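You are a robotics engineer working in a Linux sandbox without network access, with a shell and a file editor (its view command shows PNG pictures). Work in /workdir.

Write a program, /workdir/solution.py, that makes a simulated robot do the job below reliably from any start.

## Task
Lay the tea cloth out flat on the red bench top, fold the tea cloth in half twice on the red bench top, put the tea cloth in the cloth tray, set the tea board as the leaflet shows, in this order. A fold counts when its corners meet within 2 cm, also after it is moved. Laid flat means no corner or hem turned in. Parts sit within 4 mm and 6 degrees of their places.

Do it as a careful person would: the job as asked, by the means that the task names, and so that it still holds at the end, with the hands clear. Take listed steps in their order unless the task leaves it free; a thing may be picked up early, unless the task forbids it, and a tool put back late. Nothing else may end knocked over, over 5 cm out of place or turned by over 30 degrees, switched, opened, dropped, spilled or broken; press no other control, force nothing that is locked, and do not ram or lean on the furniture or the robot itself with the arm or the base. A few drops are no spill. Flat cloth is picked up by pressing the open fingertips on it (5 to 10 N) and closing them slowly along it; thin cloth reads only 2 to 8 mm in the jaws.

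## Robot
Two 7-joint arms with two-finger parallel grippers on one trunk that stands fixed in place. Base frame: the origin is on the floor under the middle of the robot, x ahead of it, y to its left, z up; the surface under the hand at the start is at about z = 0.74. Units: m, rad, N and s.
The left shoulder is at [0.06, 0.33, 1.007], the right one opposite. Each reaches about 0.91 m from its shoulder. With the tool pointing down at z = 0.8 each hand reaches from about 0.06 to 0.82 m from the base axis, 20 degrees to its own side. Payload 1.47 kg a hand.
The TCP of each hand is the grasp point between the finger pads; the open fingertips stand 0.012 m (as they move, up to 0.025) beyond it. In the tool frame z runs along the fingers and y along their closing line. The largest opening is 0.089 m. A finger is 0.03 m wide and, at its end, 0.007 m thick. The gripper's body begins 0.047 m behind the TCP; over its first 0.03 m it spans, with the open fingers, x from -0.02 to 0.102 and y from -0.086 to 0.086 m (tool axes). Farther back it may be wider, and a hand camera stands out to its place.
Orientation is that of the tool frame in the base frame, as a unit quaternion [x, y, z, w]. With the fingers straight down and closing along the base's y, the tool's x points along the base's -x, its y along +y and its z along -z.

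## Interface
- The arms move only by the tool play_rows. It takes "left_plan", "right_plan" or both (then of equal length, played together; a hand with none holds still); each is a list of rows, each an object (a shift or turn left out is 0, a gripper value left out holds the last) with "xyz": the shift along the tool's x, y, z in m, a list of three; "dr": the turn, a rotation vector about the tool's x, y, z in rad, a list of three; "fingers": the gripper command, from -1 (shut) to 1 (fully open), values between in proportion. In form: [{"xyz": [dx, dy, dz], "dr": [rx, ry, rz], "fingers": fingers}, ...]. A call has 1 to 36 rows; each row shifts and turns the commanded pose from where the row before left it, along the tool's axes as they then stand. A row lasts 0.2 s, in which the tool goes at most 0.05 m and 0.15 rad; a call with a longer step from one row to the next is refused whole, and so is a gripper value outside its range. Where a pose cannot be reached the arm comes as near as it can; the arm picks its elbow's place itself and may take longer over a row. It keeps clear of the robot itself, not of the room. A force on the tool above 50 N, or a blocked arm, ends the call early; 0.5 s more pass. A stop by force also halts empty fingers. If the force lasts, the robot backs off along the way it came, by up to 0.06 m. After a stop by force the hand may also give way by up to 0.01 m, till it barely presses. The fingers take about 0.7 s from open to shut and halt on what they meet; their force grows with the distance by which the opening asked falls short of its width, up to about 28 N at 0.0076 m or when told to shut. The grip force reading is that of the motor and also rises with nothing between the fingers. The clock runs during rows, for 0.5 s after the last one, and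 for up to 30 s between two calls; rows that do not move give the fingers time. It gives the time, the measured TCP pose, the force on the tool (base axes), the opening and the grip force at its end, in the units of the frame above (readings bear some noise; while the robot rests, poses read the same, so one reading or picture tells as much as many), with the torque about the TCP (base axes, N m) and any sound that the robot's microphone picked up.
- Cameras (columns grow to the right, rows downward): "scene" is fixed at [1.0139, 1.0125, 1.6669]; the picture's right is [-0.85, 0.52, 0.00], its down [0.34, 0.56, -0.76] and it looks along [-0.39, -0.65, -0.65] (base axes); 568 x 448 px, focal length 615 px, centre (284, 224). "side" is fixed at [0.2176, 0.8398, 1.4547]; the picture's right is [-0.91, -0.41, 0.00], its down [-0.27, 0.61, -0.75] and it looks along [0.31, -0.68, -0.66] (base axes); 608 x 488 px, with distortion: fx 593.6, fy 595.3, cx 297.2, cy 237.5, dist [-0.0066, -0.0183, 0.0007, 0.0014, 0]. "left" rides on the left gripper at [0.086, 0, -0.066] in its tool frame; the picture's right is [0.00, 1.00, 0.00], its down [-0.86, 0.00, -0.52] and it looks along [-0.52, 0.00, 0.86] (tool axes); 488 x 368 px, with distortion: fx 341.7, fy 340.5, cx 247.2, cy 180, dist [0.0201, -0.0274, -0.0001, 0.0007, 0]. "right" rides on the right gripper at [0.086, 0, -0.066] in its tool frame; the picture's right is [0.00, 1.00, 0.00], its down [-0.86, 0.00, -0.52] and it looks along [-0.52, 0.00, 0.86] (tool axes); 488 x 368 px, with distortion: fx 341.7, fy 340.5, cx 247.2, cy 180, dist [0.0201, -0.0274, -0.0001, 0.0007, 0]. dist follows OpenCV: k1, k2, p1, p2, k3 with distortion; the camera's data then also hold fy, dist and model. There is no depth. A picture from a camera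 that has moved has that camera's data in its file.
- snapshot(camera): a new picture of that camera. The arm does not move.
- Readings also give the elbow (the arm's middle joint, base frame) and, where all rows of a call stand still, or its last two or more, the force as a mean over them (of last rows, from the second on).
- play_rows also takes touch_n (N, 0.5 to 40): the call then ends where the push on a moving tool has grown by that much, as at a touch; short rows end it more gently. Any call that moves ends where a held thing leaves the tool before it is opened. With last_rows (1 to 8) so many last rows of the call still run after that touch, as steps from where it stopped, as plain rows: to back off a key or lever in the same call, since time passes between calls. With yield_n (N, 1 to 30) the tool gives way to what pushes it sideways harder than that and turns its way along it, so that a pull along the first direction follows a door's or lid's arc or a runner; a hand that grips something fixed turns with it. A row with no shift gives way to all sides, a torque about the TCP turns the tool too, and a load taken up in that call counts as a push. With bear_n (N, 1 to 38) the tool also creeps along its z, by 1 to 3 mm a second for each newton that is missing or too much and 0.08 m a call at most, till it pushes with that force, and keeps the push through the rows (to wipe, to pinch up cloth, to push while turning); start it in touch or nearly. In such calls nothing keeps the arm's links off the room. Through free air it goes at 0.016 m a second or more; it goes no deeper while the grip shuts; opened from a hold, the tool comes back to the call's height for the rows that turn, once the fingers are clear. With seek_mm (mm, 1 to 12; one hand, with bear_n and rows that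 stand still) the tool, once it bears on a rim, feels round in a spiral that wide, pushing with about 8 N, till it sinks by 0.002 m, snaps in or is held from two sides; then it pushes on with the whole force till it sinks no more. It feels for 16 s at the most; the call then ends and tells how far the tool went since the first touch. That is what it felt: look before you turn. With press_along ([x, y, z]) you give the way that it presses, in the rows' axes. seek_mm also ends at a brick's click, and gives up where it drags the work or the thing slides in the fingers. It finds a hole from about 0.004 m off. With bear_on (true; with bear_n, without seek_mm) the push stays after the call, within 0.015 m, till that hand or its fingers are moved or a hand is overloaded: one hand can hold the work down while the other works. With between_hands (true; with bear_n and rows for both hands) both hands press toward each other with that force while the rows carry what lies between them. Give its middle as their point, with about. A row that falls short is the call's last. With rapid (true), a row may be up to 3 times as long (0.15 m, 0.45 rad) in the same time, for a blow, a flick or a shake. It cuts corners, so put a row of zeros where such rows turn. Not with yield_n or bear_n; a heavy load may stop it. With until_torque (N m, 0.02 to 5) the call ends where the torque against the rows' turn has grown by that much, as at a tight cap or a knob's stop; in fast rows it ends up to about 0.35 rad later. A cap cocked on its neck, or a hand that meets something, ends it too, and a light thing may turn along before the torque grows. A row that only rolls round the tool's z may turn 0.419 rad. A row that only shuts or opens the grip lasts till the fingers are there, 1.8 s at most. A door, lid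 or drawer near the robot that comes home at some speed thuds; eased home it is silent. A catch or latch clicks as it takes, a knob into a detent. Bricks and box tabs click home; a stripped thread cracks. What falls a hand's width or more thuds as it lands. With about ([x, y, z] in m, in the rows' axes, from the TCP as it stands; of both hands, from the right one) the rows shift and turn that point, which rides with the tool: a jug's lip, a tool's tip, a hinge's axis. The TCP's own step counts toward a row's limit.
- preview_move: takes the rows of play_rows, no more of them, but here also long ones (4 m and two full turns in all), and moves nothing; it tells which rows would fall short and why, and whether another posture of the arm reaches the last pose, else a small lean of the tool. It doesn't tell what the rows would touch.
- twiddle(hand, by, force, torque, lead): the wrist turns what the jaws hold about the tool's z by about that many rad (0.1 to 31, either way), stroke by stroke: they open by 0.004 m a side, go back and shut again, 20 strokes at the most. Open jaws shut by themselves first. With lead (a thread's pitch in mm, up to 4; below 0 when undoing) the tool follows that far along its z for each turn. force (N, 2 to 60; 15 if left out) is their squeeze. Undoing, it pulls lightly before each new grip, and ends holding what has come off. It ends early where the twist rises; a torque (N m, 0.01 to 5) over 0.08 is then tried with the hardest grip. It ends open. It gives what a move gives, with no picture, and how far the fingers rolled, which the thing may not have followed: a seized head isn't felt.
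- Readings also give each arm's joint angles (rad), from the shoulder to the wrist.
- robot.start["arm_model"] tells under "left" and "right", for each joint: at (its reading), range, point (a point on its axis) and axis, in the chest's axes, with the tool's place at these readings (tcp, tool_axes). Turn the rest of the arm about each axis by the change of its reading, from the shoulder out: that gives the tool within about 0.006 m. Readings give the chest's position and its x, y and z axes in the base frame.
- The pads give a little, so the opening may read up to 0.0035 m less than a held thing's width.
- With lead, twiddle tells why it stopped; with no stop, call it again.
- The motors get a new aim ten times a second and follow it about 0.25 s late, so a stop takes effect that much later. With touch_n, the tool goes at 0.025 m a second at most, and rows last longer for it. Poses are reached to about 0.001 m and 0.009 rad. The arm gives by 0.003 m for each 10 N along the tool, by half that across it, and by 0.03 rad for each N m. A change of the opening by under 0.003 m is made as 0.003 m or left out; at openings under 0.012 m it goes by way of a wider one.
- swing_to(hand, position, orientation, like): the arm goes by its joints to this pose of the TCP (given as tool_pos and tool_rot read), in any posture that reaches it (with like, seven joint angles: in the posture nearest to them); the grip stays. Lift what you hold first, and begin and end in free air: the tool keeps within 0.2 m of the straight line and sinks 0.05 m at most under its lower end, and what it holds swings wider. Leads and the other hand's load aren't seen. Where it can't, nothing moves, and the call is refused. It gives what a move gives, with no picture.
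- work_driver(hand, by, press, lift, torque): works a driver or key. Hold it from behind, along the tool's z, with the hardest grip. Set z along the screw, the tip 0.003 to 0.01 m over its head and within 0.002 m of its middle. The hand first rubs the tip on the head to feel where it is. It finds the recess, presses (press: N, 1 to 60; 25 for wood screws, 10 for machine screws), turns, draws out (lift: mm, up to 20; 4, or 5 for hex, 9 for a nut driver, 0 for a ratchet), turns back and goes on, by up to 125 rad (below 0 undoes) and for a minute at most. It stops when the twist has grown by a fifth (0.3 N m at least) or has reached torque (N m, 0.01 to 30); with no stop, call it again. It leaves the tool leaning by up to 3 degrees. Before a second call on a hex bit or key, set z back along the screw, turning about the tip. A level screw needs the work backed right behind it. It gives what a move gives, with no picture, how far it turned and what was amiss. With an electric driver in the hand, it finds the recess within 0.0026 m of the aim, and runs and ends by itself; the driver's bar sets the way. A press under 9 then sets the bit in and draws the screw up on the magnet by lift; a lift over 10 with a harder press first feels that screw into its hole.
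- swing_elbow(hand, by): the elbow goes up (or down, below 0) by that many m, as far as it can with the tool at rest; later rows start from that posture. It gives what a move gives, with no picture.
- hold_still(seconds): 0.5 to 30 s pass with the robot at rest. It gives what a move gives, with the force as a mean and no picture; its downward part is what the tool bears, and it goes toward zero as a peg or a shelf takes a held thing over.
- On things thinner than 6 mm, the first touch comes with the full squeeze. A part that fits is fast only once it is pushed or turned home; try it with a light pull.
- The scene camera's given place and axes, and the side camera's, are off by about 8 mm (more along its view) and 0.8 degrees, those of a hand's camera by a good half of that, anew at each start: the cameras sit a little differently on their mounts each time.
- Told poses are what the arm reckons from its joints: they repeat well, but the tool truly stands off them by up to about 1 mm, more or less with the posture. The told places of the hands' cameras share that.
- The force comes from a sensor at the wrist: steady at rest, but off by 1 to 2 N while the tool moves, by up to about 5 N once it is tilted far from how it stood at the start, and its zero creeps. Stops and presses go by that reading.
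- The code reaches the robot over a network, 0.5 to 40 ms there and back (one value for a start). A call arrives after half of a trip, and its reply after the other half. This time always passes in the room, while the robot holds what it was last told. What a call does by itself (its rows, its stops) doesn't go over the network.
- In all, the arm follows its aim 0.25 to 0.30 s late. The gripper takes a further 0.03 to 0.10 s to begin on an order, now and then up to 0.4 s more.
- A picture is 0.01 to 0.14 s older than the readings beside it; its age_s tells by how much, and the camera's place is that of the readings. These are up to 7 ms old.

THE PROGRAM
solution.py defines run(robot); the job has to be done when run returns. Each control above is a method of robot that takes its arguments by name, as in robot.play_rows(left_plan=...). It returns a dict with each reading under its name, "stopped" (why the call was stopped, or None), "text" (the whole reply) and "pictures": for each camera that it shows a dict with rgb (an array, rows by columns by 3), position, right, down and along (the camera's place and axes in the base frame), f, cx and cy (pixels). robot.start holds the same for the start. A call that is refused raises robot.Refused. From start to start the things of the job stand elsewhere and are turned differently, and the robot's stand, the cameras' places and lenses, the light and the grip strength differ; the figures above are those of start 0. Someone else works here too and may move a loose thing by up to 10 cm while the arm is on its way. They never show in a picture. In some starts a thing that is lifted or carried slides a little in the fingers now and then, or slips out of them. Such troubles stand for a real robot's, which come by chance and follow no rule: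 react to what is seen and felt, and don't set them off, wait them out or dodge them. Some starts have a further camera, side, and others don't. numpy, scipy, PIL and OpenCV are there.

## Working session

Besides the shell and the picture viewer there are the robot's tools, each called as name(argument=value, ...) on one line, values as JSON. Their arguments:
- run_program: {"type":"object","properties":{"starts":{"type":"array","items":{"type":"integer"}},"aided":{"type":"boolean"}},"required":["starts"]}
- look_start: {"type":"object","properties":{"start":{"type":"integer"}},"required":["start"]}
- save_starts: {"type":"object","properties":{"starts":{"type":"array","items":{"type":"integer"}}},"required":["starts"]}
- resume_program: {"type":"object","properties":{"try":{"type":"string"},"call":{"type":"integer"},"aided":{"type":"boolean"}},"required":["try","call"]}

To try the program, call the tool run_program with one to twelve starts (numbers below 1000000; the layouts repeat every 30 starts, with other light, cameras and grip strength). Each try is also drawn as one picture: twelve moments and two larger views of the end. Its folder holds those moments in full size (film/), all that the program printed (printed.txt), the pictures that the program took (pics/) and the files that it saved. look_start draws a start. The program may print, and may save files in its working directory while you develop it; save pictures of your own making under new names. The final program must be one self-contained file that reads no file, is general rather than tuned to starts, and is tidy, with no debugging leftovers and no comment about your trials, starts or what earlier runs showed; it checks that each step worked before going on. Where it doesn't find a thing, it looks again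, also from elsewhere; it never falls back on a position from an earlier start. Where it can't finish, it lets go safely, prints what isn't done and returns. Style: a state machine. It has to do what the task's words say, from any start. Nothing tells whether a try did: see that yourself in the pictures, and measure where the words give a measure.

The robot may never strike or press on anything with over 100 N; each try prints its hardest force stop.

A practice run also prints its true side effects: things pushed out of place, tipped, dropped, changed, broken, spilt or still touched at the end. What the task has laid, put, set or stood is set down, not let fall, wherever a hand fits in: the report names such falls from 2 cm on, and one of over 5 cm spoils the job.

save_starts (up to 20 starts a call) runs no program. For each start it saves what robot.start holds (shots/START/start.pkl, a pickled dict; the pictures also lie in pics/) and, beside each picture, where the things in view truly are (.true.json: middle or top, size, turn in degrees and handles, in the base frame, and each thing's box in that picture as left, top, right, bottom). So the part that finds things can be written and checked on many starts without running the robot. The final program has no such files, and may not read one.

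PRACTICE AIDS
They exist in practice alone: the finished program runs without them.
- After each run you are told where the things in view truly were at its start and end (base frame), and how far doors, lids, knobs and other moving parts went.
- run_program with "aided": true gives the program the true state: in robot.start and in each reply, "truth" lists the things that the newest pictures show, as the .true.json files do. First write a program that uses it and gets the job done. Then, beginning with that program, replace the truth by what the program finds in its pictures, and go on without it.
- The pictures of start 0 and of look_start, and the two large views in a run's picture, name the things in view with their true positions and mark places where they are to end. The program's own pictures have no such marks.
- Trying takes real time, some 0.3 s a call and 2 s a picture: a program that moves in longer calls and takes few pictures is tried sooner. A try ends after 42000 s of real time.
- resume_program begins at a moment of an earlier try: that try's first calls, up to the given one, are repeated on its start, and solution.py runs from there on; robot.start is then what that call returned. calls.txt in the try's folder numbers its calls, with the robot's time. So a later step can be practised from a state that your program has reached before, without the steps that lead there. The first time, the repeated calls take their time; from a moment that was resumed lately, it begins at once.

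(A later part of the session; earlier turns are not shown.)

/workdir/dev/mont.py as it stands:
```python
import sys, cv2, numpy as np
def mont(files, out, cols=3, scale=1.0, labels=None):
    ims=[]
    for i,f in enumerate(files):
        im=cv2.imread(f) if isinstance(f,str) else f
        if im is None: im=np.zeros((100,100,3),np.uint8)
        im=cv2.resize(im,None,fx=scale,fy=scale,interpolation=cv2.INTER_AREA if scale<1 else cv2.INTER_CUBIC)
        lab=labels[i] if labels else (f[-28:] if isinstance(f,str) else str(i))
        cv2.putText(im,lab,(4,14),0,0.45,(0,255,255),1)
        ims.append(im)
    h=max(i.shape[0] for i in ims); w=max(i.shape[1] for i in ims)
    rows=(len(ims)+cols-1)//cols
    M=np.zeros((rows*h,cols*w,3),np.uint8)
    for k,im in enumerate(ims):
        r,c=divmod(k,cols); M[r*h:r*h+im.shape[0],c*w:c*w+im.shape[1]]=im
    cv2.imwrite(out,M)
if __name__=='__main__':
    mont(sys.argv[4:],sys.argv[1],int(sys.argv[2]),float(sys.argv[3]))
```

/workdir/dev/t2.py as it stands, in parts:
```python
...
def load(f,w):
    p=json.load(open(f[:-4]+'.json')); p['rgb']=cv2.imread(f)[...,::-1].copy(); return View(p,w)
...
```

```bash
cd /workdir; cat dev/head.py dev/m_geo.py dev/m_arm.py dev/m_view.py
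```

```text
import numpy as np, cv2, json, pickle, os, sys
from scipy import ndimage, optimize
from scipy.spatial.transform import Rotation as Rot
START = int(os.getcwd().split('start')[-1].split('_')[0]) if 'start' in os.getcwd() else 0
_log = open('log.txt', 'a') if 'runs' in os.getcwd() else sys.stdout
def log(*a): print(' '.join(str(x) for x in a).replace(', ', ' ').replace(' 0.', ' .').replace('[0.', '[.').replace('-0.', '-.').replace('np.float64', ''), file=_log, flush=True)
np.set_printoptions(precision=3, suppress=True, linewidth=200)
def truth(rep, name): return [t for t in rep.get('truth', []) if t['name'] == name]
PI = np.pi
HANDS = ("left", "right")
OTHER = {"left": "right", "right": "left"}
SIDE = {"left": 1.0, "right": -1.0}
SHOULDER = {"left": np.array([0.06, 0.33, 1.007]), "right": np.array([0.06, -0.33, 1.007])}
BENCH_Z = 0.74
OPEN = 0.089
CAMERA_AT = np.array([0.086, 0.0, -0.066])
CAMERA_AXES = np.array([[0, 1, 0], [-0.855, 0, -0.518], [-0.518, 0, 0.855]]).T
CAMERA_TILT = 0.545
HAND_BALLS = np.array([  # x, y, z in the tool frame and radius
    [0, 0, 0.005, 0.022], [0, 0.03, -0.055, 0.04], [0, -0.03, -0.055, 0.04], [0, 0, -0.11, 0.058],
    [-0.03, 0, -0.11, 0.035], [0.088, 0, -0.072, 0.03], [0, 0, -0.18, 0.05], [0, 0, -0.25, 0.06]])


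class Trouble(Exception):
    """A step did not come out as it should."""


def wrap(angle):
    return (angle + PI) % (2 * PI) - PI


def norm(v):
    return np.linalg.norm(v, axis=-1)


def unit(v):
    return np.asarray(v, float) / max(norm(v), 1e-12)


def heading(angle):
    return np.array([np.cos(angle), np.sin(angle)])


def angle_of(v):
    return float(np.arctan2(v[1], v[0]))


def across(v):
    return np.array([-v[1], v[0]])


def above(xy, height):
    return np.array([xy[0], xy[1], BENCH_Z + height])


def tip_length(width):
    """How far the fingertips stand beyond the TCP at an opening."""
    return np.sqrt(0.055 ** 2 - (width / 2 - 0.009) ** 2) - 0.030


def finger_command(width):
    return float(np.clip(2 * width / OPEN - 1, -1, 1))


# A pose is [x, y, z, yaw, lean x, lean y]. The hand's camera looks along the yaw, the
# jaws close across it, and the lean is the way in which the fingers tip from straight down.

def rotation(pose):
    lean = Rot.from_rotvec([pose[5], -pose[4], 0]).as_matrix()
    return lean @ Rot.from_euler("z", pose[3]).as_matrix() @ np.diag([-1.0, 1.0, -1.0])


def easy_yaw(hand, point):
    """The yaw at which the last joint stands in the middle of its range."""
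    return angle_of(point[:2] - SHOULDER[hand][:2]) + PI


def twist(hand, point, yaw):
    return wrap(yaw - easy_yaw(hand, point))


def wrist_distance(hand, pose):
    z = rotation(pose)[:, 2]
    flange = pose[:3] - 0.2467 * z - SHOULDER[hand]
    return norm(flange - 0.076 * unit(flange - z * (flange @ z)))


def pose_at(hand, point, yaw, lean=(0, 0), beyond=0.0):
    """The pose with the spot `beyond` the TCP at a point, leaning outward if the reach needs it."""
    point = np.asarray(point, float)
    outward = unit(point[:2] - SHOULDER[hand][:2])
    for extra in np.arange(0, 0.9, 0.01):
        pose = np.r_[point, yaw, np.add(lean, extra * outward)]
        pose[:3] -= beyond * rotation(pose)[:, 2]
        if wrist_distance(hand, pose) < 0.636:
            break
    return pose


def view_pose(target, distance, yaw, tilt=CAMERA_TILT):
    """The pose that aims the hand's camera at a target; the full tilt looks straight down."""
    pose = np.r_[0, 0, 0, yaw, -tilt * heading(yaw)]
    pose[:3] = target - rotation(pose) @ (CAMERA_AT + distance * CAMERA_AXES[:, 2])
    return pose


def hand_balls(hand, pose):
    R = rotation(pose)
    centres = pose[:3] + HAND_BALLS[:, :3] @ R.T
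    inward = unit(SHOULDER[hand] - centres[-1])
    centres = np.vstack([centres, centres[-1] + 0.076 * unit(inward - R[:, 2] * (inward @ R[:, 2]))])
    return centres, np.r_[HAND_BALLS[:, 3], 0.06]


def hand_gap(left, right):
    (a, ra), (b, rb) = hand_balls("left", left), hand_balls("right", right)
    return (norm(a[:, None] - b[None]) - ra[:, None] - rb[None]).min()
class Arms:
    """Moves both arms through lists of poses and keeps the last readings."""

    def __init__(self, robot):
        self.robot = robot
        self.last = robot.start

    def pose(self, hand):
        R = Rot.from_quat(self.last[hand + "_tool_rot"]).as_matrix()
        lean = unit(R[:2, 2]) * np.arctan2(norm(R[:2, 2]), -R[2, 2])
        level = Rot.from_rotvec([lean[1], -lean[0], 0]).as_matrix().T @ R
        return np.r_[self.last[hand + "_tool_pos"], angle_of(-level[:, 0]), lean]

    def width(self, hand):
        return self.last[hand + "_width"]

    def tip(self, hand):
        pose = self.pose(hand)
        return pose[:3] + tip_length(self.width(hand)) * rotation(pose)[:, 2]

    def force(self, hand):
        return np.array(self.last.get(hand + "_mean force", self.last[hand + "_ft_force"]))

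    def play(self, plans, **options):
        self.last = self.robot.play_rows(**{hand + "_plan": rows for hand, rows in plans.items()}, **options)
        return self.last["stopped"]

    def rows(self, ways, step, turn):
        tracks = {}
        for hand, way in ways.items():
            track = np.vstack([self.pose(hand), way])
            track[:, 3] = [easy_yaw(hand, p) + twist(hand, p, p[3]) for p in track]
            tracks[hand] = track
        legs = np.diff(np.array(list(tracks.values())), axis=1)
        counts = np.ceil(np.maximum(norm(legs[..., :3]) / step, norm(legs[..., 3:]) / turn).max(0) + 1e-6).astype(int)
        plans = {}
        for hand, track in tracks.items():
            poses = np.vstack([track[:1]] + [np.linspace(track[i], track[i + 1], n + 1)[1:] for i, n in enumerate(counts)])
            turns = [rotation(p) for p in poses]
            plans[hand] = [{"xyz": (turns[i].T @ (poses[i + 1, :3] - poses[i, :3])).tolist(),
                            "dr": Rot.from_matrix(turns[i].T @ turns[i + 1]).as_rotvec().tolist()}
                           for i in range(len(poses) - 1)]
        return plans

    def move(self, ways, step=0.045, turn=0.13, width=None, **options):
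        """Takes each hand through its poses. Returns why it stopped if options allow a stop."""
        ways = {hand: np.atleast_2d(way) for hand, way in ways.items()}
        plans = self.rows(ways, step, turn)
        if width is not None:
            for rows in plans.values():
                rows[0]["fingers"] = finger_command(width)
        for first in range(0, len(next(iter(plans.values()))), 36):
            stopped = self.play({hand: rows[first:first + 36] for hand, rows in plans.items()}, **options)
            if stopped and options:
                return stopped
            if stopped:
                raise Trouble("a move was stopped: " + str(stopped))
        for hand, way in ways.items():
            if norm(self.pose(hand)[:3] - way[-1, :3]) > 0.015:
                log("SHORT", hand, way[-1], self.pose(hand), self.last[hand + "_joint angles"])
                raise Trouble("the %s hand fell short" % hand)
        return None

    def shift(self, hands, by, **options):
        return self.move({hand: self.pose(hand) + np.r_[by, 0, 0, 0] for hand in hands}, **options)

    def grip(self, hands, width):
        self.play({hand: [{"fingers": finger_command(width)}] for hand in hands})

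    def swing(self, hand, pose):
        """Goes to a pose by the joints, into the posture with the elbow up and the wrist untwisted."""
        bearing = easy_yaw(hand, pose) - PI
        like = [-SIDE[hand] * bearing, -0.3, 0, 2.0, 0, 1.4, 0]
        self.last = self.robot.swing_to(hand=hand, position=pose[:3].tolist(), like=like,
                                        orientation=Rot.from_matrix(rotation(pose)).as_quat().tolist())

    def view(self, hand):
        self.shot = self.robot.snapshot(camera=hand)
        view = View(self.shot["pictures"][hand], self.width(hand))
        view.hide(*self.balls(OTHER[hand]))
        return view

    def balls(self, hand):
        """Balls that cover an arm as it stands."""
        centres, radii = hand_balls(hand, self.pose(hand))
        elbow = np.array(self.last[hand + "_elbow"])
        links = np.vstack([np.linspace(centres[-1], elbow, 7)[1:], np.linspace(elbow, SHOULDER[hand], 5)[1:]])
        return np.vstack([centres, links]), np.r_[radii, np.full(len(links), 0.065)]

    def clearance(self, hand, pose):
        """The gap that a hand would have to the other arm."""
        (a, ra), (b, rb) = hand_balls(hand, pose), self.balls(OTHER[hand])
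        return (norm(a[:, None] - b[None]) - ra[:, None] - rb[None]).min()
class View:
    """One picture of a hand's camera, with its geometry."""

    def __init__(self, picture, width):
        self.rgb = picture["rgb"]
        self.axes = np.array([picture["right"], picture["down"], picture["along"]], float).T
        self.eye = np.array(picture["position"], float)
        self.K = np.array([[picture["f"], 0, picture["cx"]], [0, picture.get("fy", picture["f"]), picture["cy"]], [0, 0, 1.0]])
        self.dist = np.array(picture.get("dist", np.zeros(5)), float)
        self.clear = np.full(self.rgb.shape[:2], 255, np.uint8)
        end = tip_length(width) + 0.003
        for side in (-1, 1):
            box = [[x, side * (width / 2 + y), z] for x in (-0.018, 0.018)
                   for y, z in ((-0.003, end), (0.011, end), (-0.003, -0.05), (0.034, -0.05))]
            outline = self.pixels((np.array(box) - CAMERA_AT) @ CAMERA_AXES)
            cv2.fillConvexPoly(self.clear, cv2.convexHull(outline.astype(np.int32)), 0)

    def hide(self, centres, radii):
        """Marks what lies behind these balls as not shown."""
        seen = (centres - self.eye) @ self.axes
        for spot, pixel, radius in zip(seen, self.pixels(seen), radii):
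            if spot[2] > 0.03 and norm(spot[:2]) < 1.1 * spot[2] + radius:
                size = self.K[0, 0] * radius * norm(spot) / spot[2] ** 2
                cv2.circle(self.clear, tuple(int(v) for v in pixel), int(size), 0, -1)

    def pixels(self, seen):
        depth = np.maximum(seen[..., 2], 1e-3)
        x, y = seen[..., 0] / depth, seen[..., 1] / depth
        r = np.minimum(x * x + y * y, 1.2)
        k1, k2, p1, p2, k3 = self.dist
        gain = 1 + r * (k1 + r * (k2 + r * k3))
        u = x * gain + 2 * p1 * x * y + p2 * (r + 2 * x * x)
        v = y * gain + p1 * (r + 2 * y * y) + 2 * p2 * x * y
        return np.stack([self.K[0, 0] * u + self.K[0, 2], self.K[1, 1] * v + self.K[1, 2]], -1)

    def project(self, points):
        return self.pixels((np.asarray(points, float) - self.eye) @ self.axes)

    def ground(self, pixels, z):
        """Where the rays through the pixels meet the level z."""
        pixels = np.asarray(pixels, float)
        flat = cv2.undistortPoints(pixels.reshape(-1, 1, 2), self.K, self.dist).reshape(-1, 2)
        rays = np.c_[flat, np.ones(len(flat))] @ self.axes.T
        return (self.eye + rays * ((z - self.eye[2]) / rays[:, 2])[:, None]).reshape(pixels.shape[:-1] + (3,))

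    def plan(self, grid, z, image=None):
        """The picture drawn onto a level grid, and which cells it shows."""
        pixels = self.project(np.dstack([grid.points(), np.full(grid.shape, z)])).astype(np.float32)
        return (cv2.remap(self.rgb if image is None else image, pixels, None, cv2.INTER_LINEAR),
                cv2.remap(self.clear, pixels, None, cv2.INTER_NEAREST) > 0)


class Grid:
    """Square cells over a part of the bench; rows run along x and columns along y."""

    def __init__(self, low, high, cell):
        self.low, self.cell = np.asarray(low, float), cell
        self.shape = tuple(np.ceil((np.asarray(high) - self.low) / cell).astype(int))

    def points(self):
        return self.low + self.cell * np.moveaxis(np.indices(self.shape), 0, -1)

    def sample(self, image, points, outside=0.0):
        index = (np.asarray(points, float)[..., :2] - self.low) / self.cell
        values = ndimage.map_coordinates(image, index.reshape(-1, 2).T, output=np.float32, order=1, cval=outside)
        return values.reshape(index.shape[:-1])


def tints(rgb, blur=0.8):
    """Green over red, blue over green, and brightness, all as logarithms."""
    level = np.log(cv2.GaussianBlur(rgb.astype(np.float32), (0, 0), blur) + 6)
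    return level[..., 1] - level[..., 0], level[..., 2] - level[..., 1], level.mean(-1)
```

```bash
cd /workdir; cat dev/x_truth.py dev/x_cloth.py
```

```text
KIND = {'tasting cup': 'cup', 'brewing pot': 'pot', 'tea strainer': 'strainer', 'pot lid': 'lid', 'leaf caddy': 'caddy'}
SIZE = {'cup': (0.044, 0.038), 'pot': (0.058, 0.062), 'strainer': (0.058, 0.045), 'lid': (0.051, 0.03), 'caddy': (0.044, 0.064)}
MAP = Grid([0.1, -0.95], [1.2, 1.15], 0.005)
def rect_mask(t, grow=0):
    c = np.array(t.get('centre', t.get('top'))[:2]); u = heading(np.radians(t['yaw'])); P = MAP.points() - c
    return (abs(P @ u) < t['size'][0] / 2 + grow) & (abs(P @ across(u)) < t['size'][1] / 2 + grow)
def reach(hand, xy): return norm(np.asarray(xy)[..., :2] - SHOULDER[hand][:2])
def truth_world(a):
    T = []
    def add(rep):
        for t in rep['truth']:
            k = t.get('centre', t.get('top'))
            if not any(u['name'] == t['name'] and norm(np.subtract(u.get('centre', u.get('top')), k)) < .02 for u in T): T.append(t)
    add(a.robot.start)
    a.swing('left', pose_at('left', [0.40, 0.42, 1.1], PI)); a.swing('right', pose_at('right', [0.40, -0.3, 1.1], PI))
    if not any(t['name'] == 'leaflet' for t in T) or len([t for t in T if t['name'] in KIND]) < 8 or not any(t['name'] == 'cloth tray' for t in T):
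        a.move({'left': view_pose([0.72, 0.3, BENCH_Z], 0.62, PI, 0.95), 'right': view_pose([0.65, -0.12, BENCH_Z], 0.62, PI, 0.95)})
        for h in HANDS: a.view(h); add(a.shot)
        a.move({'left': pose_at('left', [0.40, 0.42, 1.1], PI), 'right': pose_at('right', [0.40, -0.3, 1.1], PI)})
    W = {'truth': T}
    free = rect_mask(truth(W, 'red bench top')[0])
    for t in T:
        if t['name'] in ('leaflet', 'cloth tray', 'tea board'): free &= ~rect_mask(t)
    log('leaflet', truth(W, 'leaflet'))
    room = ndimage.distance_transform_edt(free) * MAP.cell
    parts = [[KIND[t['name']], np.array(t['centre'][:2])] for t in T if t['name'] in KIND]
    return W, free, room, parts
def choose_zone(free, parts):
    box = ndimage.distance_transform_cdt(free, 'chessboard') * MAP.cell
    P = MAP.points()
    cost = 8 * np.maximum(0.21 - box, 0)
    for h in HANDS: cost += 6 * np.maximum(reach(h, P + [0.15, SIDE[h] * 0.06]) - 0.70, 0)
    cost += 0.5 * norm(P - [0.48, 0.0])
    for k, p in parts: cost += 0.03 * (abs(P - p).max(-1) < 0.25)
    i = np.unravel_index(np.argmin(cost), cost.shape); log('zone', P[i], box[i])
    return P[i], box[i]
def clear_zone(a, zone, room, parts, heap):
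    P = MAP.points()
    for part in sorted(parts, key=lambda p: p[1][1]):
        kind, p = part
        if abs(p - zone).max() > 0.245 and norm(p - heap) > 0.17: continue
        best = (9, None, None)
        for h in HANDS:
            if reach(h, p) > 0.70: continue
            ok = (room > 0.05) & (abs(P - zone).max(-1) > 0.26) & (reach(h, P) < 0.68) & (reach(h, P) > 0.25) & (norm(P - heap) > 0.19)
            for k, q in parts:
                if q is not p: ok &= norm(P - q) > 0.08
            cost = np.where(ok, norm(P - p) + 0.3 * reach(h, p), 9); i = np.unravel_index(np.argmin(cost), cost.shape)
            if cost[i] < best[0]: best = (cost[i], h, P[i])
        _, h, q = best; d, ht = SIZE[kind]; log('move', kind, p, h, q)
        others = np.array([r for k, r in parts if r is not p] + [heap])
        def yaw_for(p):
            return max(easy_yaw(h, p) + np.arange(-1.5, 1.6, 0.25), key=lambda y: min(0.06, min(norm(others - p - s * 0.045 * across(heading(y))).min() for s in (-1, 1))) - 0.002 * abs(twist(h, p, y)))
        z = max(ht - 0.01, 0.03); y0, y1 = yaw_for(p), yaw_for(q)
        a.move({h: [pose_at(h, above(p, 0.13), y0), pose_at(h, above(p, z), y0)]}, width=d + 0.024)
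        a.grip([h], 0)
        w0 = a.width(h)
        try: a.move({h: [pose_at(h, above(p, z + 0.07), y0), pose_at(h, above(q, z + 0.07), y1), pose_at(h, above(q, z + 0.02), y1), pose_at(h, above(q, z + 0.0005), y1)]})
        except Trouble as e:
            log('SLIP', w0, e, a.pose(h)); a.move({h: view_pose(above(p, 0), 0.3, PI)}, width=OPEN); a.view(h)
            t = min((t for t in a.shot['truth'] if KIND.get(t['name']) == kind), key=lambda t: norm(np.array(t['centre'][:2]) - p)); log(t)
            part[1] = np.array(t['centre'][:2]); return clear_zone(a, zone, room, parts, heap)
        log('   w', a.width(h))
        a.grip([h], d + 0.024)
        a.move({h: pose_at(h, above(q, 0.14), y1)})
        if h == 'left' or q[1] > -0.2: a.move({h: rest(h)})
        part[1] = q
    a.move({h: rest(h) for h in HANDS})
def rest(h): return pose_at(h, [0.38, 0.45 * SIDE[h], 1.02], PI)
def cl(a):
    t = truth(a.shot, 'tea cloth')
    if t: log('   cloth', t[0]['own_corners'], 'open', t[0]['lies_open'], 'top', t[0]['top_z'])
    return np.array(t[0]['own_corners']) if t else None
def st(a, tag, hs=HANDS):
    l = a.last
    log(tag, 't', l['time'], *[f"| {h[0]} {a.tip(h)} F{a.force(h)} w{l[h+'_width']}" for h in hs], (l['stopped'] or '')[:20])
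def scene(a):
    a.shot = a.robot.snapshot(camera='scene'); return cl(a)
SIDE_LENGTH = 0.3
def cloth_mask(view, grid, allowed=None):
    green, blue, light = tints(view.rgb)
    seen = view.clear > 0
    low = np.percentile(green[seen], 10)
    bench = seen & (green < low + 0.15)
    image, shown = view.plan(grid, BENCH_Z + 0.002, np.dstack([green - np.median(green[bench]), blue - np.median(blue[bench]), light - np.median(light[bench])]))
    mask = shown & (image[..., 0] > 0.3) & (image[..., 1] > -0.17) & (image[..., 2] > -0.9)
    if allowed is not None: mask &= allowed
    mask = ndimage.binary_fill_holes(ndimage.binary_opening(ndimage.binary_closing(mask, iterations=2), iterations=1))
    labels, n = ndimage.label(mask)
    if n == 0: return mask, shown
    return labels == 1 + np.argmax(np.bincount(labels.ravel())[1:]), shown
def tip_of(mask, grid, direction):
    P = grid.points()[mask]
    tip = P[np.argmax(P @ direction)]
    near = P[norm(P - tip) < 0.07]
    return tip, unit(near.mean(0) - tip)
def jaw_yaw(hand, inward): return angle_of(inward) - SIDE[hand] * PI / 2
def pinch(a, grips, width, force=9, keep=1.0):
    """grips: hand -> (place of the outer finger, inward direction, yaw)"""
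    ways = {}
    for h, (p, d, yaw) in grips.items():
        c = p + d * (width / 2 + 0.0035)
        ways[h] = [pose_at(h, above(c, z), yaw, beyond=tip_length(width)) for z in (0.12, 0.045)]
    a.move(ways, width=width)
    for h in grips:
        a.move({h: pose_at(h, above(a.tip(h), -0.008), a.pose(h)[3], beyond=tip_length(width))}, step=0.005, touch_n=3)
    steps = list(np.arange(width - 0.006, 0.0125, -0.006)) + [0]
    plans = {}
    for h, (p, d, yaw) in grips.items():
        R = rotation(a.pose(h)); plans[h] = [{}, {}]; w0 = width
        for w in steps:
            plans[h].append({'fingers': finger_command(w), 'xyz': (R.T @ np.r_[d, 0] * keep * (w0 - w) / 2).tolist()}); w0 = w
        plans[h] += [{}]
    a.play(plans, bear_n=force); st(a, 'pinch', grips)
    a.shift(grips, [0, 0, 0.025], step=0.0125); st(a, 'held', grips)
    return all(a.width(h) > 0.0008 for h in grips)
def unpinch(a, inward, width, force=6, keep=1.0):
    for h in inward:
        a.move({h: a.pose(h) + [0, 0, BENCH_Z - 0.008 - a.tip(h)[2], 0, 0, 0]}, step=0.005, touch_n=2)
    plans = {}
    for h, d in inward.items():
        R = rotation(a.pose(h)); plans[h] = [{}]; w0 = 0.003
        for w in np.arange(0.012, width + 0.001, 0.006):
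            plans[h].append({'fingers': finger_command(w), 'xyz': (R.T @ np.r_[d, 0] * keep * (w0 - w) / 2).tolist()}); w0 = w
        plans[h] += [{}]
    a.play(plans, bear_n=force); st(a, 'unpinch', inward)
    a.shift(inward, [0, 0, 0.05], step=0.025)
def tp(h, xy, z, yaw, lean=(0, 0)): return pose_at(h, above(xy, z), yaw, lean, beyond=0.0245)
def stretch(a, most, n=1.5):
    l, r = a.pose('left'), a.pose('right'); u = np.r_[unit(l[:3] - r[:3]), 0, 0, 0]; d = norm(a.tip('left') - a.tip('right'))
    a.move({'left': l + u * (most - d) / 2, 'right': r - u * (most - d) / 2}, step=0.005, touch_n=n)
    d = norm(a.tip('left') - a.tip('right')); st(a, 'stretch %.3f' % d)
    return d
def look(a, h, target, dist, zone_grid, allowed, name=None):
    pose = view_pose(above(target, 0), dist, PI + SIDE[h] * -0.0)
    a.move({h: pose}, width=OPEN)
    v = a.view(h); C = cl(a)
    mask, shown = cloth_mask(v, zone_grid, allowed)
    im = v.plan(zone_grid, BENCH_Z + 0.002)[0][..., ::-1].copy()
    cv2.drawContours(im, cv2.findContours(mask.astype(np.uint8), cv2.RETR_LIST, cv2.CHAIN_APPROX_NONE)[0], -1, (0, 255, 0), 1)
    im = im[::-1, ::-1].copy()
    if C is not None:
        for k, c in enumerate(C):
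            i = np.array(zone_grid.shape) - 1 - (c[:2] - zone_grid.low) / zone_grid.cell
            cv2.circle(im, (int(i[1]), int(i[0])), 4, (0, 255, 255), 1); cv2.putText(im, str(k), (int(i[1]) + 5, int(i[0])), 0, 0.5, (0, 255, 255), 1)
    look.n += 1; cv2.imwrite('o%02d.png' % look.n, im)
    return mask, C
look.n = 0
def run(robot):
    try: go(robot)
    except Exception:
        import traceback; log(traceback.format_exc()[-500:])
def js(a): log('    q', a.last['left_joint angles'], a.last['right_joint angles'])
def wait(a, s): a.last = a.robot.hold_still(seconds=s)
def side_pose(g, point, u, pitch=0.3, beyond=0.0):
    return pose_at(g, point, angle_of(u), np.array(u) * (PI / 2 - pitch), beyond)
def outline(mask, grid):
    c = max(cv2.findContours(mask.astype(np.uint8), cv2.RETR_EXTERNAL, cv2.CHAIN_APPROX_NONE)[0], key=len)[:, 0, ::-1].astype(float)
    c = grid.low + grid.cell * ndimage.gaussian_filter1d(c, 1.5, axis=0, mode='wrap')
    c = np.vstack([c, c[:1]]); s = np.r_[0, np.cumsum(norm(np.diff(c, axis=0)))]; t = np.arange(0, s[-1], 0.002)
    c = np.c_[np.interp(t, s, c[:, 0]), np.interp(t, s, c[:, 1])]
    return c if np.sum(c[:, 0] * np.roll(c[:, 1], -1) - c[:, 1] * np.roll(c[:, 0], -1)) > 0 else c[::-1]
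def edges_at(c, i):
    """for both ways round from point i: direction, inward normal, straight length"""
    out = []
    for way in (1, -1):
        pts = c[(i + way * np.arange(0, 160)) % len(c)]; n = 10
        for k in range(12, 160):
            if abs((pts[3:k] - pts[3]) @ across(unit(pts[k] - pts[3]))).max() > 0.0035 + 0.02 * k * 0.002: break
            n = k
        e = unit(pts[min(n, 35)] - pts[3]); out.append((e, way * across(e), n * 0.002))
    return out
def pick_yaw(g, p, e, turn):
    def cost(y): return max(abs(twist(g, p, y)), abs(twist(g, p, y + turn)), 2.0) + 0.3 * heading(y + turn)[1] * SIDE[g]
    return min((angle_of(e) + PI / 2, angle_of(e) - PI / 2), key=cost)
def get_corner(a, zone, heap):
    h = 'left'
    p = heap + 0.02 * heading(START * 1.3)
    a.move({h: [tp(h, p, z, PI) for z in (0.12, 0.075)]}, width=0.04)
    a.move({h: tp(h, p, 0.02, PI)}, step=0.005, touch_n=2)
    a.grip([h], 0); st(a, 'ridge', [h])
    a.move({h: tp(h, p, 0.38, PI)})
    for cycle in range(4):
        g = OTHER[h]; s = SIDE[g]
        u = heading(-s * (PI / 2 - 0.3)); yaw = angle_of(-u)
        hang = lambda z, yaw=yaw: tp(h, zone, z, yaw)
        a.move({h: hang(0.42), g: view_pose(above(zone, 0.15), 0.38, angle_of(u), -0.3)}); wait(a, 1.0)
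        a.view(g); C = cl(a); L = a.tip(h)[2] - C[:, 2].min(); log('L', L, 'dists', norm(C - a.tip(h)))
        if L > 0.32: return h
        a.move({h: hang(L + 0.13)}); wait(a, 1.0)
        a.view(g); C = cl(a); c = C[np.argmin(C[:, 2])] + [0, 0, 0.01]
        u3 = np.r_[u, 0]
        a.move({g: [side_pose(g, c - 0.14 * u3, u), side_pose(g, c - 0.06 * u3, u)]}, width=0.07)
        a.move({g: side_pose(g, c, u, beyond=0.008)}, step=0.02)
        a.grip([g], 0); st(a, 'air')
        if a.width(g) < 0.0005: a.shift([g], -0.14 * u3, width=OPEN); continue
        span = max(0.75 * L, 0.10)
        a.move({k: tp(k, zone + [0, SIDE[k] * span / 2], 0.40, -SIDE[k] * PI / 2, [0, -SIDE[k] * 0.45]) for k in HANDS}, step=0.03)
        a.grip([h], OPEN); a.shift([h], [0, SIDE[h] * 0.15, 0.03])
        h = g
    return h
def find_corners(c, grid, shown):
    """right-angled corners of an outline: (point, [(direction, straight length)] * 2, angle)"""
    ahead, behind = np.roll(c, -9, 0) - c, np.roll(c, 9, 0) - c
    bend = np.arctan2(ahead[:, 0] * behind[:, 1] - ahead[:, 1] * behind[:, 0], (ahead * behind).sum(1)) % (2 * PI)
    room = ndimage.distance_transform_edt(shown) * grid.cell
    out = []
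    for i in np.flatnonzero((bend == ndimage.minimum_filter1d(bend, 15, mode='wrap')) & (bend < 2.3)):
        if grid.sample(room, c[i]) < 0.01: continue
        lines = []
        for way in (1, -1):
            pts = c[(i + way * np.arange(0, 160)) % len(c)]; n = 10
            for k in range(11, 160):
                if abs((pts[3:k] - pts[3]) @ across(unit(pts[k] - pts[3]))).max() > 0.003 + 0.025 * k * 0.002: break
                n = k
            q = pts[3:min(n, 36)]; e = np.linalg.svd(q - q.mean(0))[2][0]; e = e * np.sign(e @ (q[-1] - q[0]))
            lines.append((q.mean(0), e, n * 0.002))
        (p, e, l), (q, f, m) = lines
        angle = np.arccos(e @ f)
        if not 0.5 < angle < 2.3: continue
        t = np.linalg.solve(np.c_[e, -f], q - p)[0]; x = p + t * e
        out.append((x if norm(x - c[i]) < 0.008 else c[i], [(e, l), (f, m)], angle))
    return out
def see(a, g, target, dist, G, allowed):
    a.move({g: view_pose(above(target, 0), dist, PI)}, width=OPEN)
    v = a.view(g); C = cl(a)
    mask, shown = cloth_mask(v, G, allowed); c = outline(mask, G); K = find_corners(c, G, shown)
    im = v.plan(G, BENCH_Z + 0.002)[0][::-1, ::-1, ::-1].copy()
    def px(p): return tuple(np.round(np.array(G.shape) - 1 - (p[:2] - G.low) / G.cell).astype(int)[::-1].tolist())
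    for x, E, ang in K:
        for e, l in E: cv2.line(im, px(x), px(x + e * l), (0, 255, 0) if abs(ang - PI / 2) < 0.22 else (255, 128, 0), 1)
    if C is not None:
        for k, q in enumerate(C): cv2.circle(im, px(q), 4, (0, 255, 255), 1); cv2.putText(im, str(k), px(q + 0.005), 0, 0.5, (0, 255, 255), 1)
        cv2.putText(im, 'open %.2f top %.3f' % (truth(a.shot, 'tea cloth')[0]['lies_open'], truth(a.shot, 'tea cloth')[0]['top_z']), (5, 390), 0, 0.6, (0, 255, 255), 1)
    look.n += 1; cv2.imwrite('o%02d.png' % look.n, im)
    return mask, c, K, C
def rect_of(c):
    """corners of the rectangle that the outline's four sides make"""
    box = cv2.boxPoints(cv2.minAreaRect((c * 1000).astype(np.float32))) / 1000
    lines = []
    for i in range(4):
        p, q = box[i], box[(i + 1) % 4]; e = unit(q - p); t = (c - p) @ e / norm(q - p); d = abs((c - p) @ across(e))
        pts = c[(t > 0.1) & (t < 0.9) & (d < 0.03)]
        if len(pts) < 10: pts = np.array([p, q])
        lines.append((pts.mean(0), np.linalg.svd(pts - pts.mean(0))[2][0]))
    return np.array([p + np.linalg.solve(np.c_[e, -f], q - p)[0] * e for (p, e), (q, f) in zip(lines[-1:] + lines[:-1], lines)])
def pinch_hem(a, g, x, e, n, width, start=0.008):
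    h = OTHER[g]; p = x + e * start + n * 0.014
    turn = wrap(PI / 2 - angle_of(SIDE[g] * (p + e * width - a.tip(h)[:2])))
    y = pick_yaw(g, p, e, turn)
    log('  gap', a.clearance(g, tp(g, p + e * width / 2, 0, y)), 'reach', reach(g, p + e * width / 2), 'twist', twist(g, p, y), twist(g, p, y + turn))
    return pinch(a, {g: (p, e, y)}, width), turn
def lay_pair(a, turn, yaws, b, x_end, y_mid, z_end, length, lean=0.2, most=0.42):
    """b: +1 trails away from the robot"""
    span = np.clip(norm(a.tip('left') - a.tip('right')) - 0.02, 0.15, 0.3)
    def both(x, z, s, l=lean): return {k: tp(k, [x, y_mid + SIDE[k] * s / 2], z, yaws[k], [0, -SIDE[k] * l]) for k in HANDS}
    x0 = x_end + b * (length + 0.03); top = length + 0.03
    xs = np.clip(x0, 0.33, 0.62)
    mid = (a.tip('left') + a.tip('right'))[:2] / 2; t = unit(a.tip('left')[:2] - a.tip('right')[:2])
    ways = {k: [] for k in HANDS}
    for f in (0.0, 0.33, 0.67, 1.0):
        for k in HANDS:
            centre = mid + f * (np.array([xs, y_mid]) - mid)
            y = a.pose(k)[3] + f * (yaws[k] - a.pose(k)[3] + 2 * PI * np.round((a.pose(k)[3] + turn - yaws[k]) / (2 * PI)))
            d = heading(angle_of(t) + f * turn)
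            ways[k].append(tp(k, centre + SIDE[k] * d * span / 2, 0.2 + min(1, 3 * f) * (top + 0.02 - 0.2), y, -SIDE[k] * lean * d))
    a.move(ways, step=0.035)
    span = stretch(a, most) - 0.005
    a.move({k: [both(x0, top, span)[k], both(x_end + b * 0.03, z_end + 0.025, span, lean / 2)[k], both(x_end, z_end, span, 0)[k]] for k in HANDS}, step=0.03)
    return span
def unpinch2(a, inward, width, force=6, keep=1.0):
    a.move({h: a.pose(h) + [0, 0, BENCH_Z + 0.002 - a.tip(h)[2], 0, 0, 0] for h in inward}, step=0.01)
    plans = {}
    for h, d in inward.items():
        R = rotation(a.pose(h)); plans[h] = [{}] * 3; w0 = 0.003
        for w in np.arange(0.012, width + 0.001, 0.006):
            plans[h].append({'fingers': finger_command(w), 'xyz': (R.T @ np.r_[d, 0] * keep * (w0 - w) / 2).tolist()}); w0 = w
        plans[h] += [{}]
    a.play(plans, bear_n=force); st(a, 'unpinch', inward)
    a.shift(inward, [0, 0, 0.05], step=0.025)
def away(a, hs): a.move({k: [a.pose(k) + [0, 0, 0.1, 0, 0, 0], rest(k)] for k in hs})
def unfold(a, h, zone, x0, G, allowed):
    g = OTHER[h]; out = -SIDE[h] * PI / 2
    end = np.array([max(x0 - 0.03, 0.27), zone[1] + SIDE[h] * 0.15]); u = unit([1, -SIDE[h] * 0.55])
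    a.move({h: tp(h, end + u * 0.40, 0.41, out), g: rest(g)})
    a.move({h: [tp(h, end + u * 0.05, 0.075, out), tp(h, end, 0.05, out)]}, step=0.03)
    mask, c, K, C = see(a, g, zone + [-0.03, -SIDE[h] * 0.03], 0.5, G, allowed)
    x, E, ang = max(K, key=lambda k: k[0] @ u); (e, l), (n, m) = sorted(E, key=lambda x: -x[1]); log('kite', x, l, m, np.degrees(ang))
    ok, turn = pinch_hem(a, g, x, e, unit(n - e * (n @ e)), 0.07, 0.008 + np.clip(l - 0.085, 0, 0.045))
    if not ok: return
    lay_pair(a, turn, {h: out, g: a.pose(g)[3] + turn}, 1, max(x0 + 0.01, 0.3), zone[1], 0.02, 0.25)
    a.grip([g], 0.05); away(a, [g])
    mask, c, K, C = see(a, g, zone + [-0.03, -SIDE[h] * 0.03], 0.5, G, allowed); A = a.tip(h)[:2]
    x, E, ang = max(K, key=lambda k: k[0][0]); (e, l), (n, m) = sorted(E, key=lambda k: -k[0] @ unit(A - x)); log('D', x, l, m, np.degrees(ang))
    if m < 0.07:
        a.move({h: tp(h, zone, 0.42, out), g: rest(g)}); return 'again'
    ok, turn = pinch_hem(a, g, x, e, n, 0.055)
    if not ok: return
    inward_g = angle_of(e) - a.pose(g)[3]
    lay_pair(a, turn, {h: out, g: a.pose(g)[3] + turn}, -1, x0 + 0.33, zone[1] - SIDE[g] * 0.05, 0.02, 0.29)
    a.grip([h], 0.05); away(a, [h])
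    h, g = g, h
    mask, c, K, C = see(a, g, zone + [-0.05, -SIDE[h] * 0.03], 0.5, G, allowed); A = a.tip(h)[:2]
    x, E, ang = min(K, key=lambda k: norm(k[0] - (A + [-0.28, SIDE[h] * 0.06]))); (n, m), (e, l) = sorted(E, key=lambda k: -k[0] @ unit(A - x)); log('C', x, l, m, np.degrees(ang))
    ok, turn = pinch_hem(a, g, x, e, n, 0.055)
    if not ok: return
    # both closing lines end along x
    yaws = {k: a.pose(k)[3] + wrap(-(a.pose(k)[3] + inward_g if k == h else angle_of(e))) for k in HANDS}
    lay_pair(a, turn, yaws, 1, zone[0] - 0.15 + 0.065, zone[1], 0.012, 0.235, most=0.3)
    scene(a)
    unpinch2(a, {k: np.array([1.0, 0]) for k in HANDS}, 0.06); away(a, HANDS)
    return 'laid'
def release_fold(a, hs, trail, lean):
    a.grip(hs, 0.016)
    a.move({k: a.pose(k) - np.r_[rotation(a.pose(k))[:, 2] * 0.05, 0, 0, 0] for k in hs}, step=0.015)
def fold1(a, Q, zone, lean=0.6):
    mids = (Q + np.roll(Q, 1, 0)) / 2; centre = Q.mean(0)
    L, R = mids[np.argmax(mids[:, 1])], mids[np.argmin(mids[:, 1])]; t = unit(L - R); e = -across(t); w = 0.06
    P = {'left': L - 0.016 * t, 'right': R + 0.016 * t}; span = norm(P['left'] - P['right'])
    if not pinch(a, {k: (P[k] - e * (w / 2 + 0.0035), e, angle_of(-SIDE[k] * t)) for k in HANDS}, w, keep=0): return False
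    def both(x, z, l=0): return {k: tp(k, [x, zone[1] + SIDE[k] * span / 2], z, -SIDE[k] * PI / 2, [l, 0]) for k in HANDS}
    end = zone[0] - 0.05
    a.move({k: [tp(k, a.tip(k), 0.15, a.pose(k)[3]), both(end + 0.17, 0.145)[k]] for k in HANDS}, step=0.03); scene(a)
    a.move({k: [both(end + 0.04, 0.03, lean / 2)[k], both(end, 0.012, lean)[k]] for k in HANDS}, step=0.02)
    release_fold(a, HANDS, e, lean); away(a, HANDS); return True
def fold2(a, Q, zone, lean=0.6, h='left'):
    centre = Q.mean(0); sides = Q - np.roll(Q, 1, 0); e = unit(sides[np.argmax(norm(sides))]); e = e * np.sign(-e[1]); w = 0.06
    yaw = pick_yaw(h, centre, e, 0)
    if not pinch(a, {h: (centre - e * (w / 2 + 0.0035), e, yaw)}, w, keep=0): return False
    end = centre - e * 0.06
    a.move({h: [tp(h, centre, 0.15, yaw), tp(h, end + e * 0.17, 0.15, yaw)]}, step=0.03); scene(a)
    a.move({h: [tp(h, end + e * 0.04, 0.035, yaw, e * lean / 2), tp(h, end, 0.015, yaw, e * lean)]}, step=0.02)
    release_fold(a, [h], e, lean); away(a, [h]); return True
def setup(a, clear=True):
    W, free, room, parts = truth_world(a)
    zone, half = choose_zone(free, parts)
    heap = np.array(truth(W, 'tea cloth')[0]['centre'][:2]); x0 = truth(W, 'red bench top')[0]['top'][0] - 0.395
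    if clear: clear_zone(a, zone, room, parts, heap)
    G = Grid(zone - 0.3, zone + 0.3, 0.0015)
    allowed = MAP.sample(room, G.points()) > 0.004
    for k, p in parts: allowed &= norm(G.points() - p) > 0.05
    pickle.dump((W, zone, heap, x0, G.low, allowed, parts), open('world.pkl', 'wb'))
    return W, zone, heap, x0, G, allowed
```

```bash
cd /workdir; cat dev/lay.py dev/e10.py dev/osh.sh dev/mk.sh; python3 -c "
import pickle
s=pickle.load(open('shots/0/start.pkl','rb'))
print([j['range'] for j in s['arm_model']['left']['joints']] if 'joints' in s['arm_model']['left'] else s['arm_model']['left'])"; dev/osh.sh 014 4 0.8; ls runs | tail -15
```

```text
import json,glob,numpy as np,cv2,sys
sys.path.insert(0,'dev')
from mont import mont
def things(s):
    T=[]
    for f in sorted(glob.glob(f'shots/{s}/pics/*.true.json')):
        for t in json.load(open(f))['things']:
            k=t.get('centre',t.get('top'))
            if not any(u['name']==t['name'] and u.get('centre',u.get('top'))==k for u in T): T.append(t)
    return T
if __name__=='__main__':
    ims=[]
    S=250
    def px(p): return (int((0.95-p[1])*S),int((1.2-p[0])*S))
    for s in range(30):
        im=np.full((290,440,3),30,np.uint8)
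        for t in sorted(things(s),key=lambda t:t['name']!='red bench top'):
            c=t.get('centre',t.get('top'))
            if t['name']=='tea cloth':
                cv2.fillPoly(im,[np.array([px(p) for p in t['corners']])],(220,220,220)); continue
            if t['name']=='tray': continue
            a=np.radians(t['yaw']);u=np.array([np.cos(a),np.sin(a)]);v=np.array([-u[1],u[0]])
            col={'red bench top':(50,50,110),'tea board':(80,190,220),'cloth tray':(40,90,140),'leaf caddy':(0,120,255),'tasting cup':(100,220,100),'brewing pot':(0,130,0),'tea strainer':(200,200,200),'pot lid':(220,220,0)}.get(t['name'],(255,120,255))
            if t['size'][0]<.07: cv2.circle(im,px(c),int(t['size'][0]/2*S),col,-1)
            else: cv2.fillPoly(im,[np.array([px(np.array(c[:2])+u*i*t['size'][0]/2+v*j*t['size'][1]/2) for i,j in((1,1),(1,-1),(-1,-1),(-1,1))])],col)
        for y in(.33,-.33): cv2.circle(im,px((.06,y)),int(.72*S),(120,120,120),1)
        ims.append(im)
    mont(ims,'view/a.png',5,0.9)
    print(set(t['name'] for s in range(30) for t in things(s)))
def go(robot):
    a = Arms(robot)
    W, zone, heap, x0, G, allowed = setup(a)
    h = get_corner(a, zone, heap)
    for k in range(2):
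        r = unfold(a, h, zone, x0, G, allowed)
        if r != 'again': break
    if r != 'laid': return
    mask, c, K, C = see(a, 'right', zone - [0.03, 0], 0.55, G, allowed); a.move({'right': rest('right')})
    Q = rect_of(c); log('flat', norm(Q - np.roll(Q, 1, 0)), mask.sum() * G.cell ** 2, 'miss', [norm(C[:, :2] - q).min().round(4) for q in Q])
    if mask.sum() * G.cell ** 2 < 0.08: return
    if not fold1(a, Q, zone): return
    mask, c, K, C = see(a, 'left', zone - [0.03, 0], 0.45, G, allowed)
    Q = rect_of(c); log('fold1', norm(Q - np.roll(Q, 1, 0)), C)
    if not fold2(a, Q, zone): return
    mask, c, K, C = see(a, 'left', zone - [0.03, 0], 0.4, G, allowed)
    Q = rect_of(c); log('fold2', norm(Q - np.roll(Q, 1, 0)), C)
#!/bin/bash
# osh.sh PREFIX cols scale : one row of o*.png per run
cd /workdir
python3 - "$@" <<'P'
import sys,glob,re; sys.path.insert(0,'dev'); from mont import mont
pre,cols,scale=sys.argv[1],int(sys.argv[2]),float(sys.argv[3]); pat=sys.argv[4] if len(sys.argv)>4 else 'o*.png'
F=[];L=[]
for d in sorted(glob.glob(f'runs/{pre}*'),key=lambda d:int(re.findall(r'start(\d+)',d)[0])):
    f=sorted(glob.glob(d+'/'+pat)); f+=['']*(-len(f)%cols); F+=f; L+=[d.split('_',1)[1][5:]+' '+x.split('/')[-1][:-4] for x in f]
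import numpy as np; F=[f if f else np.zeros((9,9,3),np.uint8) for f in F]
mont(F,'view/a.png',cols,scale,L)
P
#!/bin/bash
cd /workdir/dev; cat head.py m_geo.py m_arm.py m_view.py x_truth.py x_cloth.py "$@" > ../solution.py; python3 -m py_compile ../solution.py && rm -rf ../__pycache__
{'at': [1.494, -0.55973, -1.08507, 2.1094, -0.50353, 1.34582, -2.53893], 'range': [[-3.05433, 3.05433], [-2.02458, 2.05949], [-3.05433, 3.05433], [-0.05236, 3.15905], [-3.05433, 3.05433], [-1.65806, 3.10669], [-3.05433, 3.05433]], 'point': [[0.06, 0.33, 0.0], [0.06, 0.33, 0.0], [0.0481, 0.4851, 0.2483], [0.096, 0.4679, 0.2613], [0.4048, 0.3011, 0.2516], [0.4048, 0.3011, 0.2516], [0.4676, 0.2581, 0.1546]], 'axis': [[0.0, 0.0, -1.0], [0.9971, 0.0767, 0.0], [0.0407, -0.5293, -0.8474], [0.4081, 0.783, -0.4695], [-0.8038, 0.5519, 0.2219], [0.5663, 0.8242, 0.0012], [-0.0017, -0.0003, 1.0]], 'slides': [False, False, False, False, False, False, False], 'tcp': [0.4679, 0.2582, 0.0049], 'tool_axes': [[-1.0, -0.0007, -0.0017], [-0.0007, 1.0, 0.0003], [0.0017, 0.0003, -1.0]]}
013_start18
013_start54
013_start8
014_start14
014_start18
014_start20
014_start54
014_start58
014_start8
015_start14
015_start18
015_start20
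015_start54
015_start58
015_start8
```

View /workdir/view/a.png

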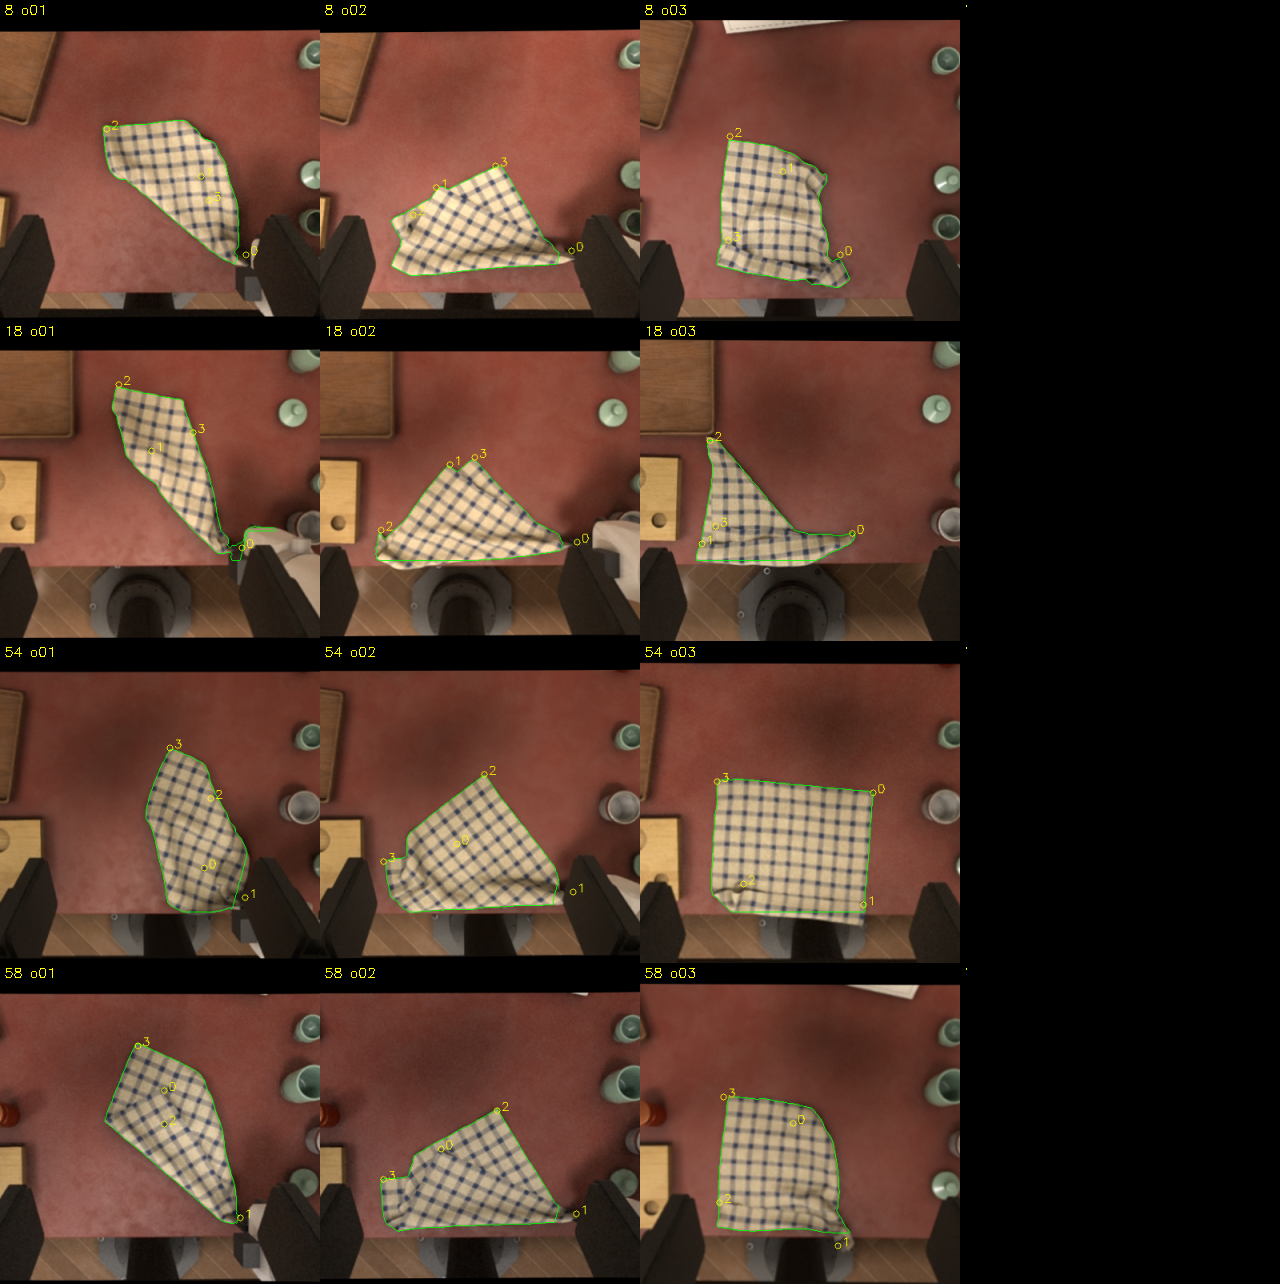

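```bash
cd /workdir; python3 dev/lay.py; grep -h "^zone" runs/015*/log.txt
```

```text
{'cloth tray', 'red bench top', 'leaflet', 'tea cloth', 'tray', 'tea strainer', 'tea board', 'tasting cup', 'pot lid', 'leaf caddy', 'brewing pot'}
zone [.49 .  ] .21
zone [ .535 -.035] .155
zone [.535 .02 ] .21
zone [.49  .055] .21
zone [.49 .  ] .21
zone [ .48  -.025] .21
```

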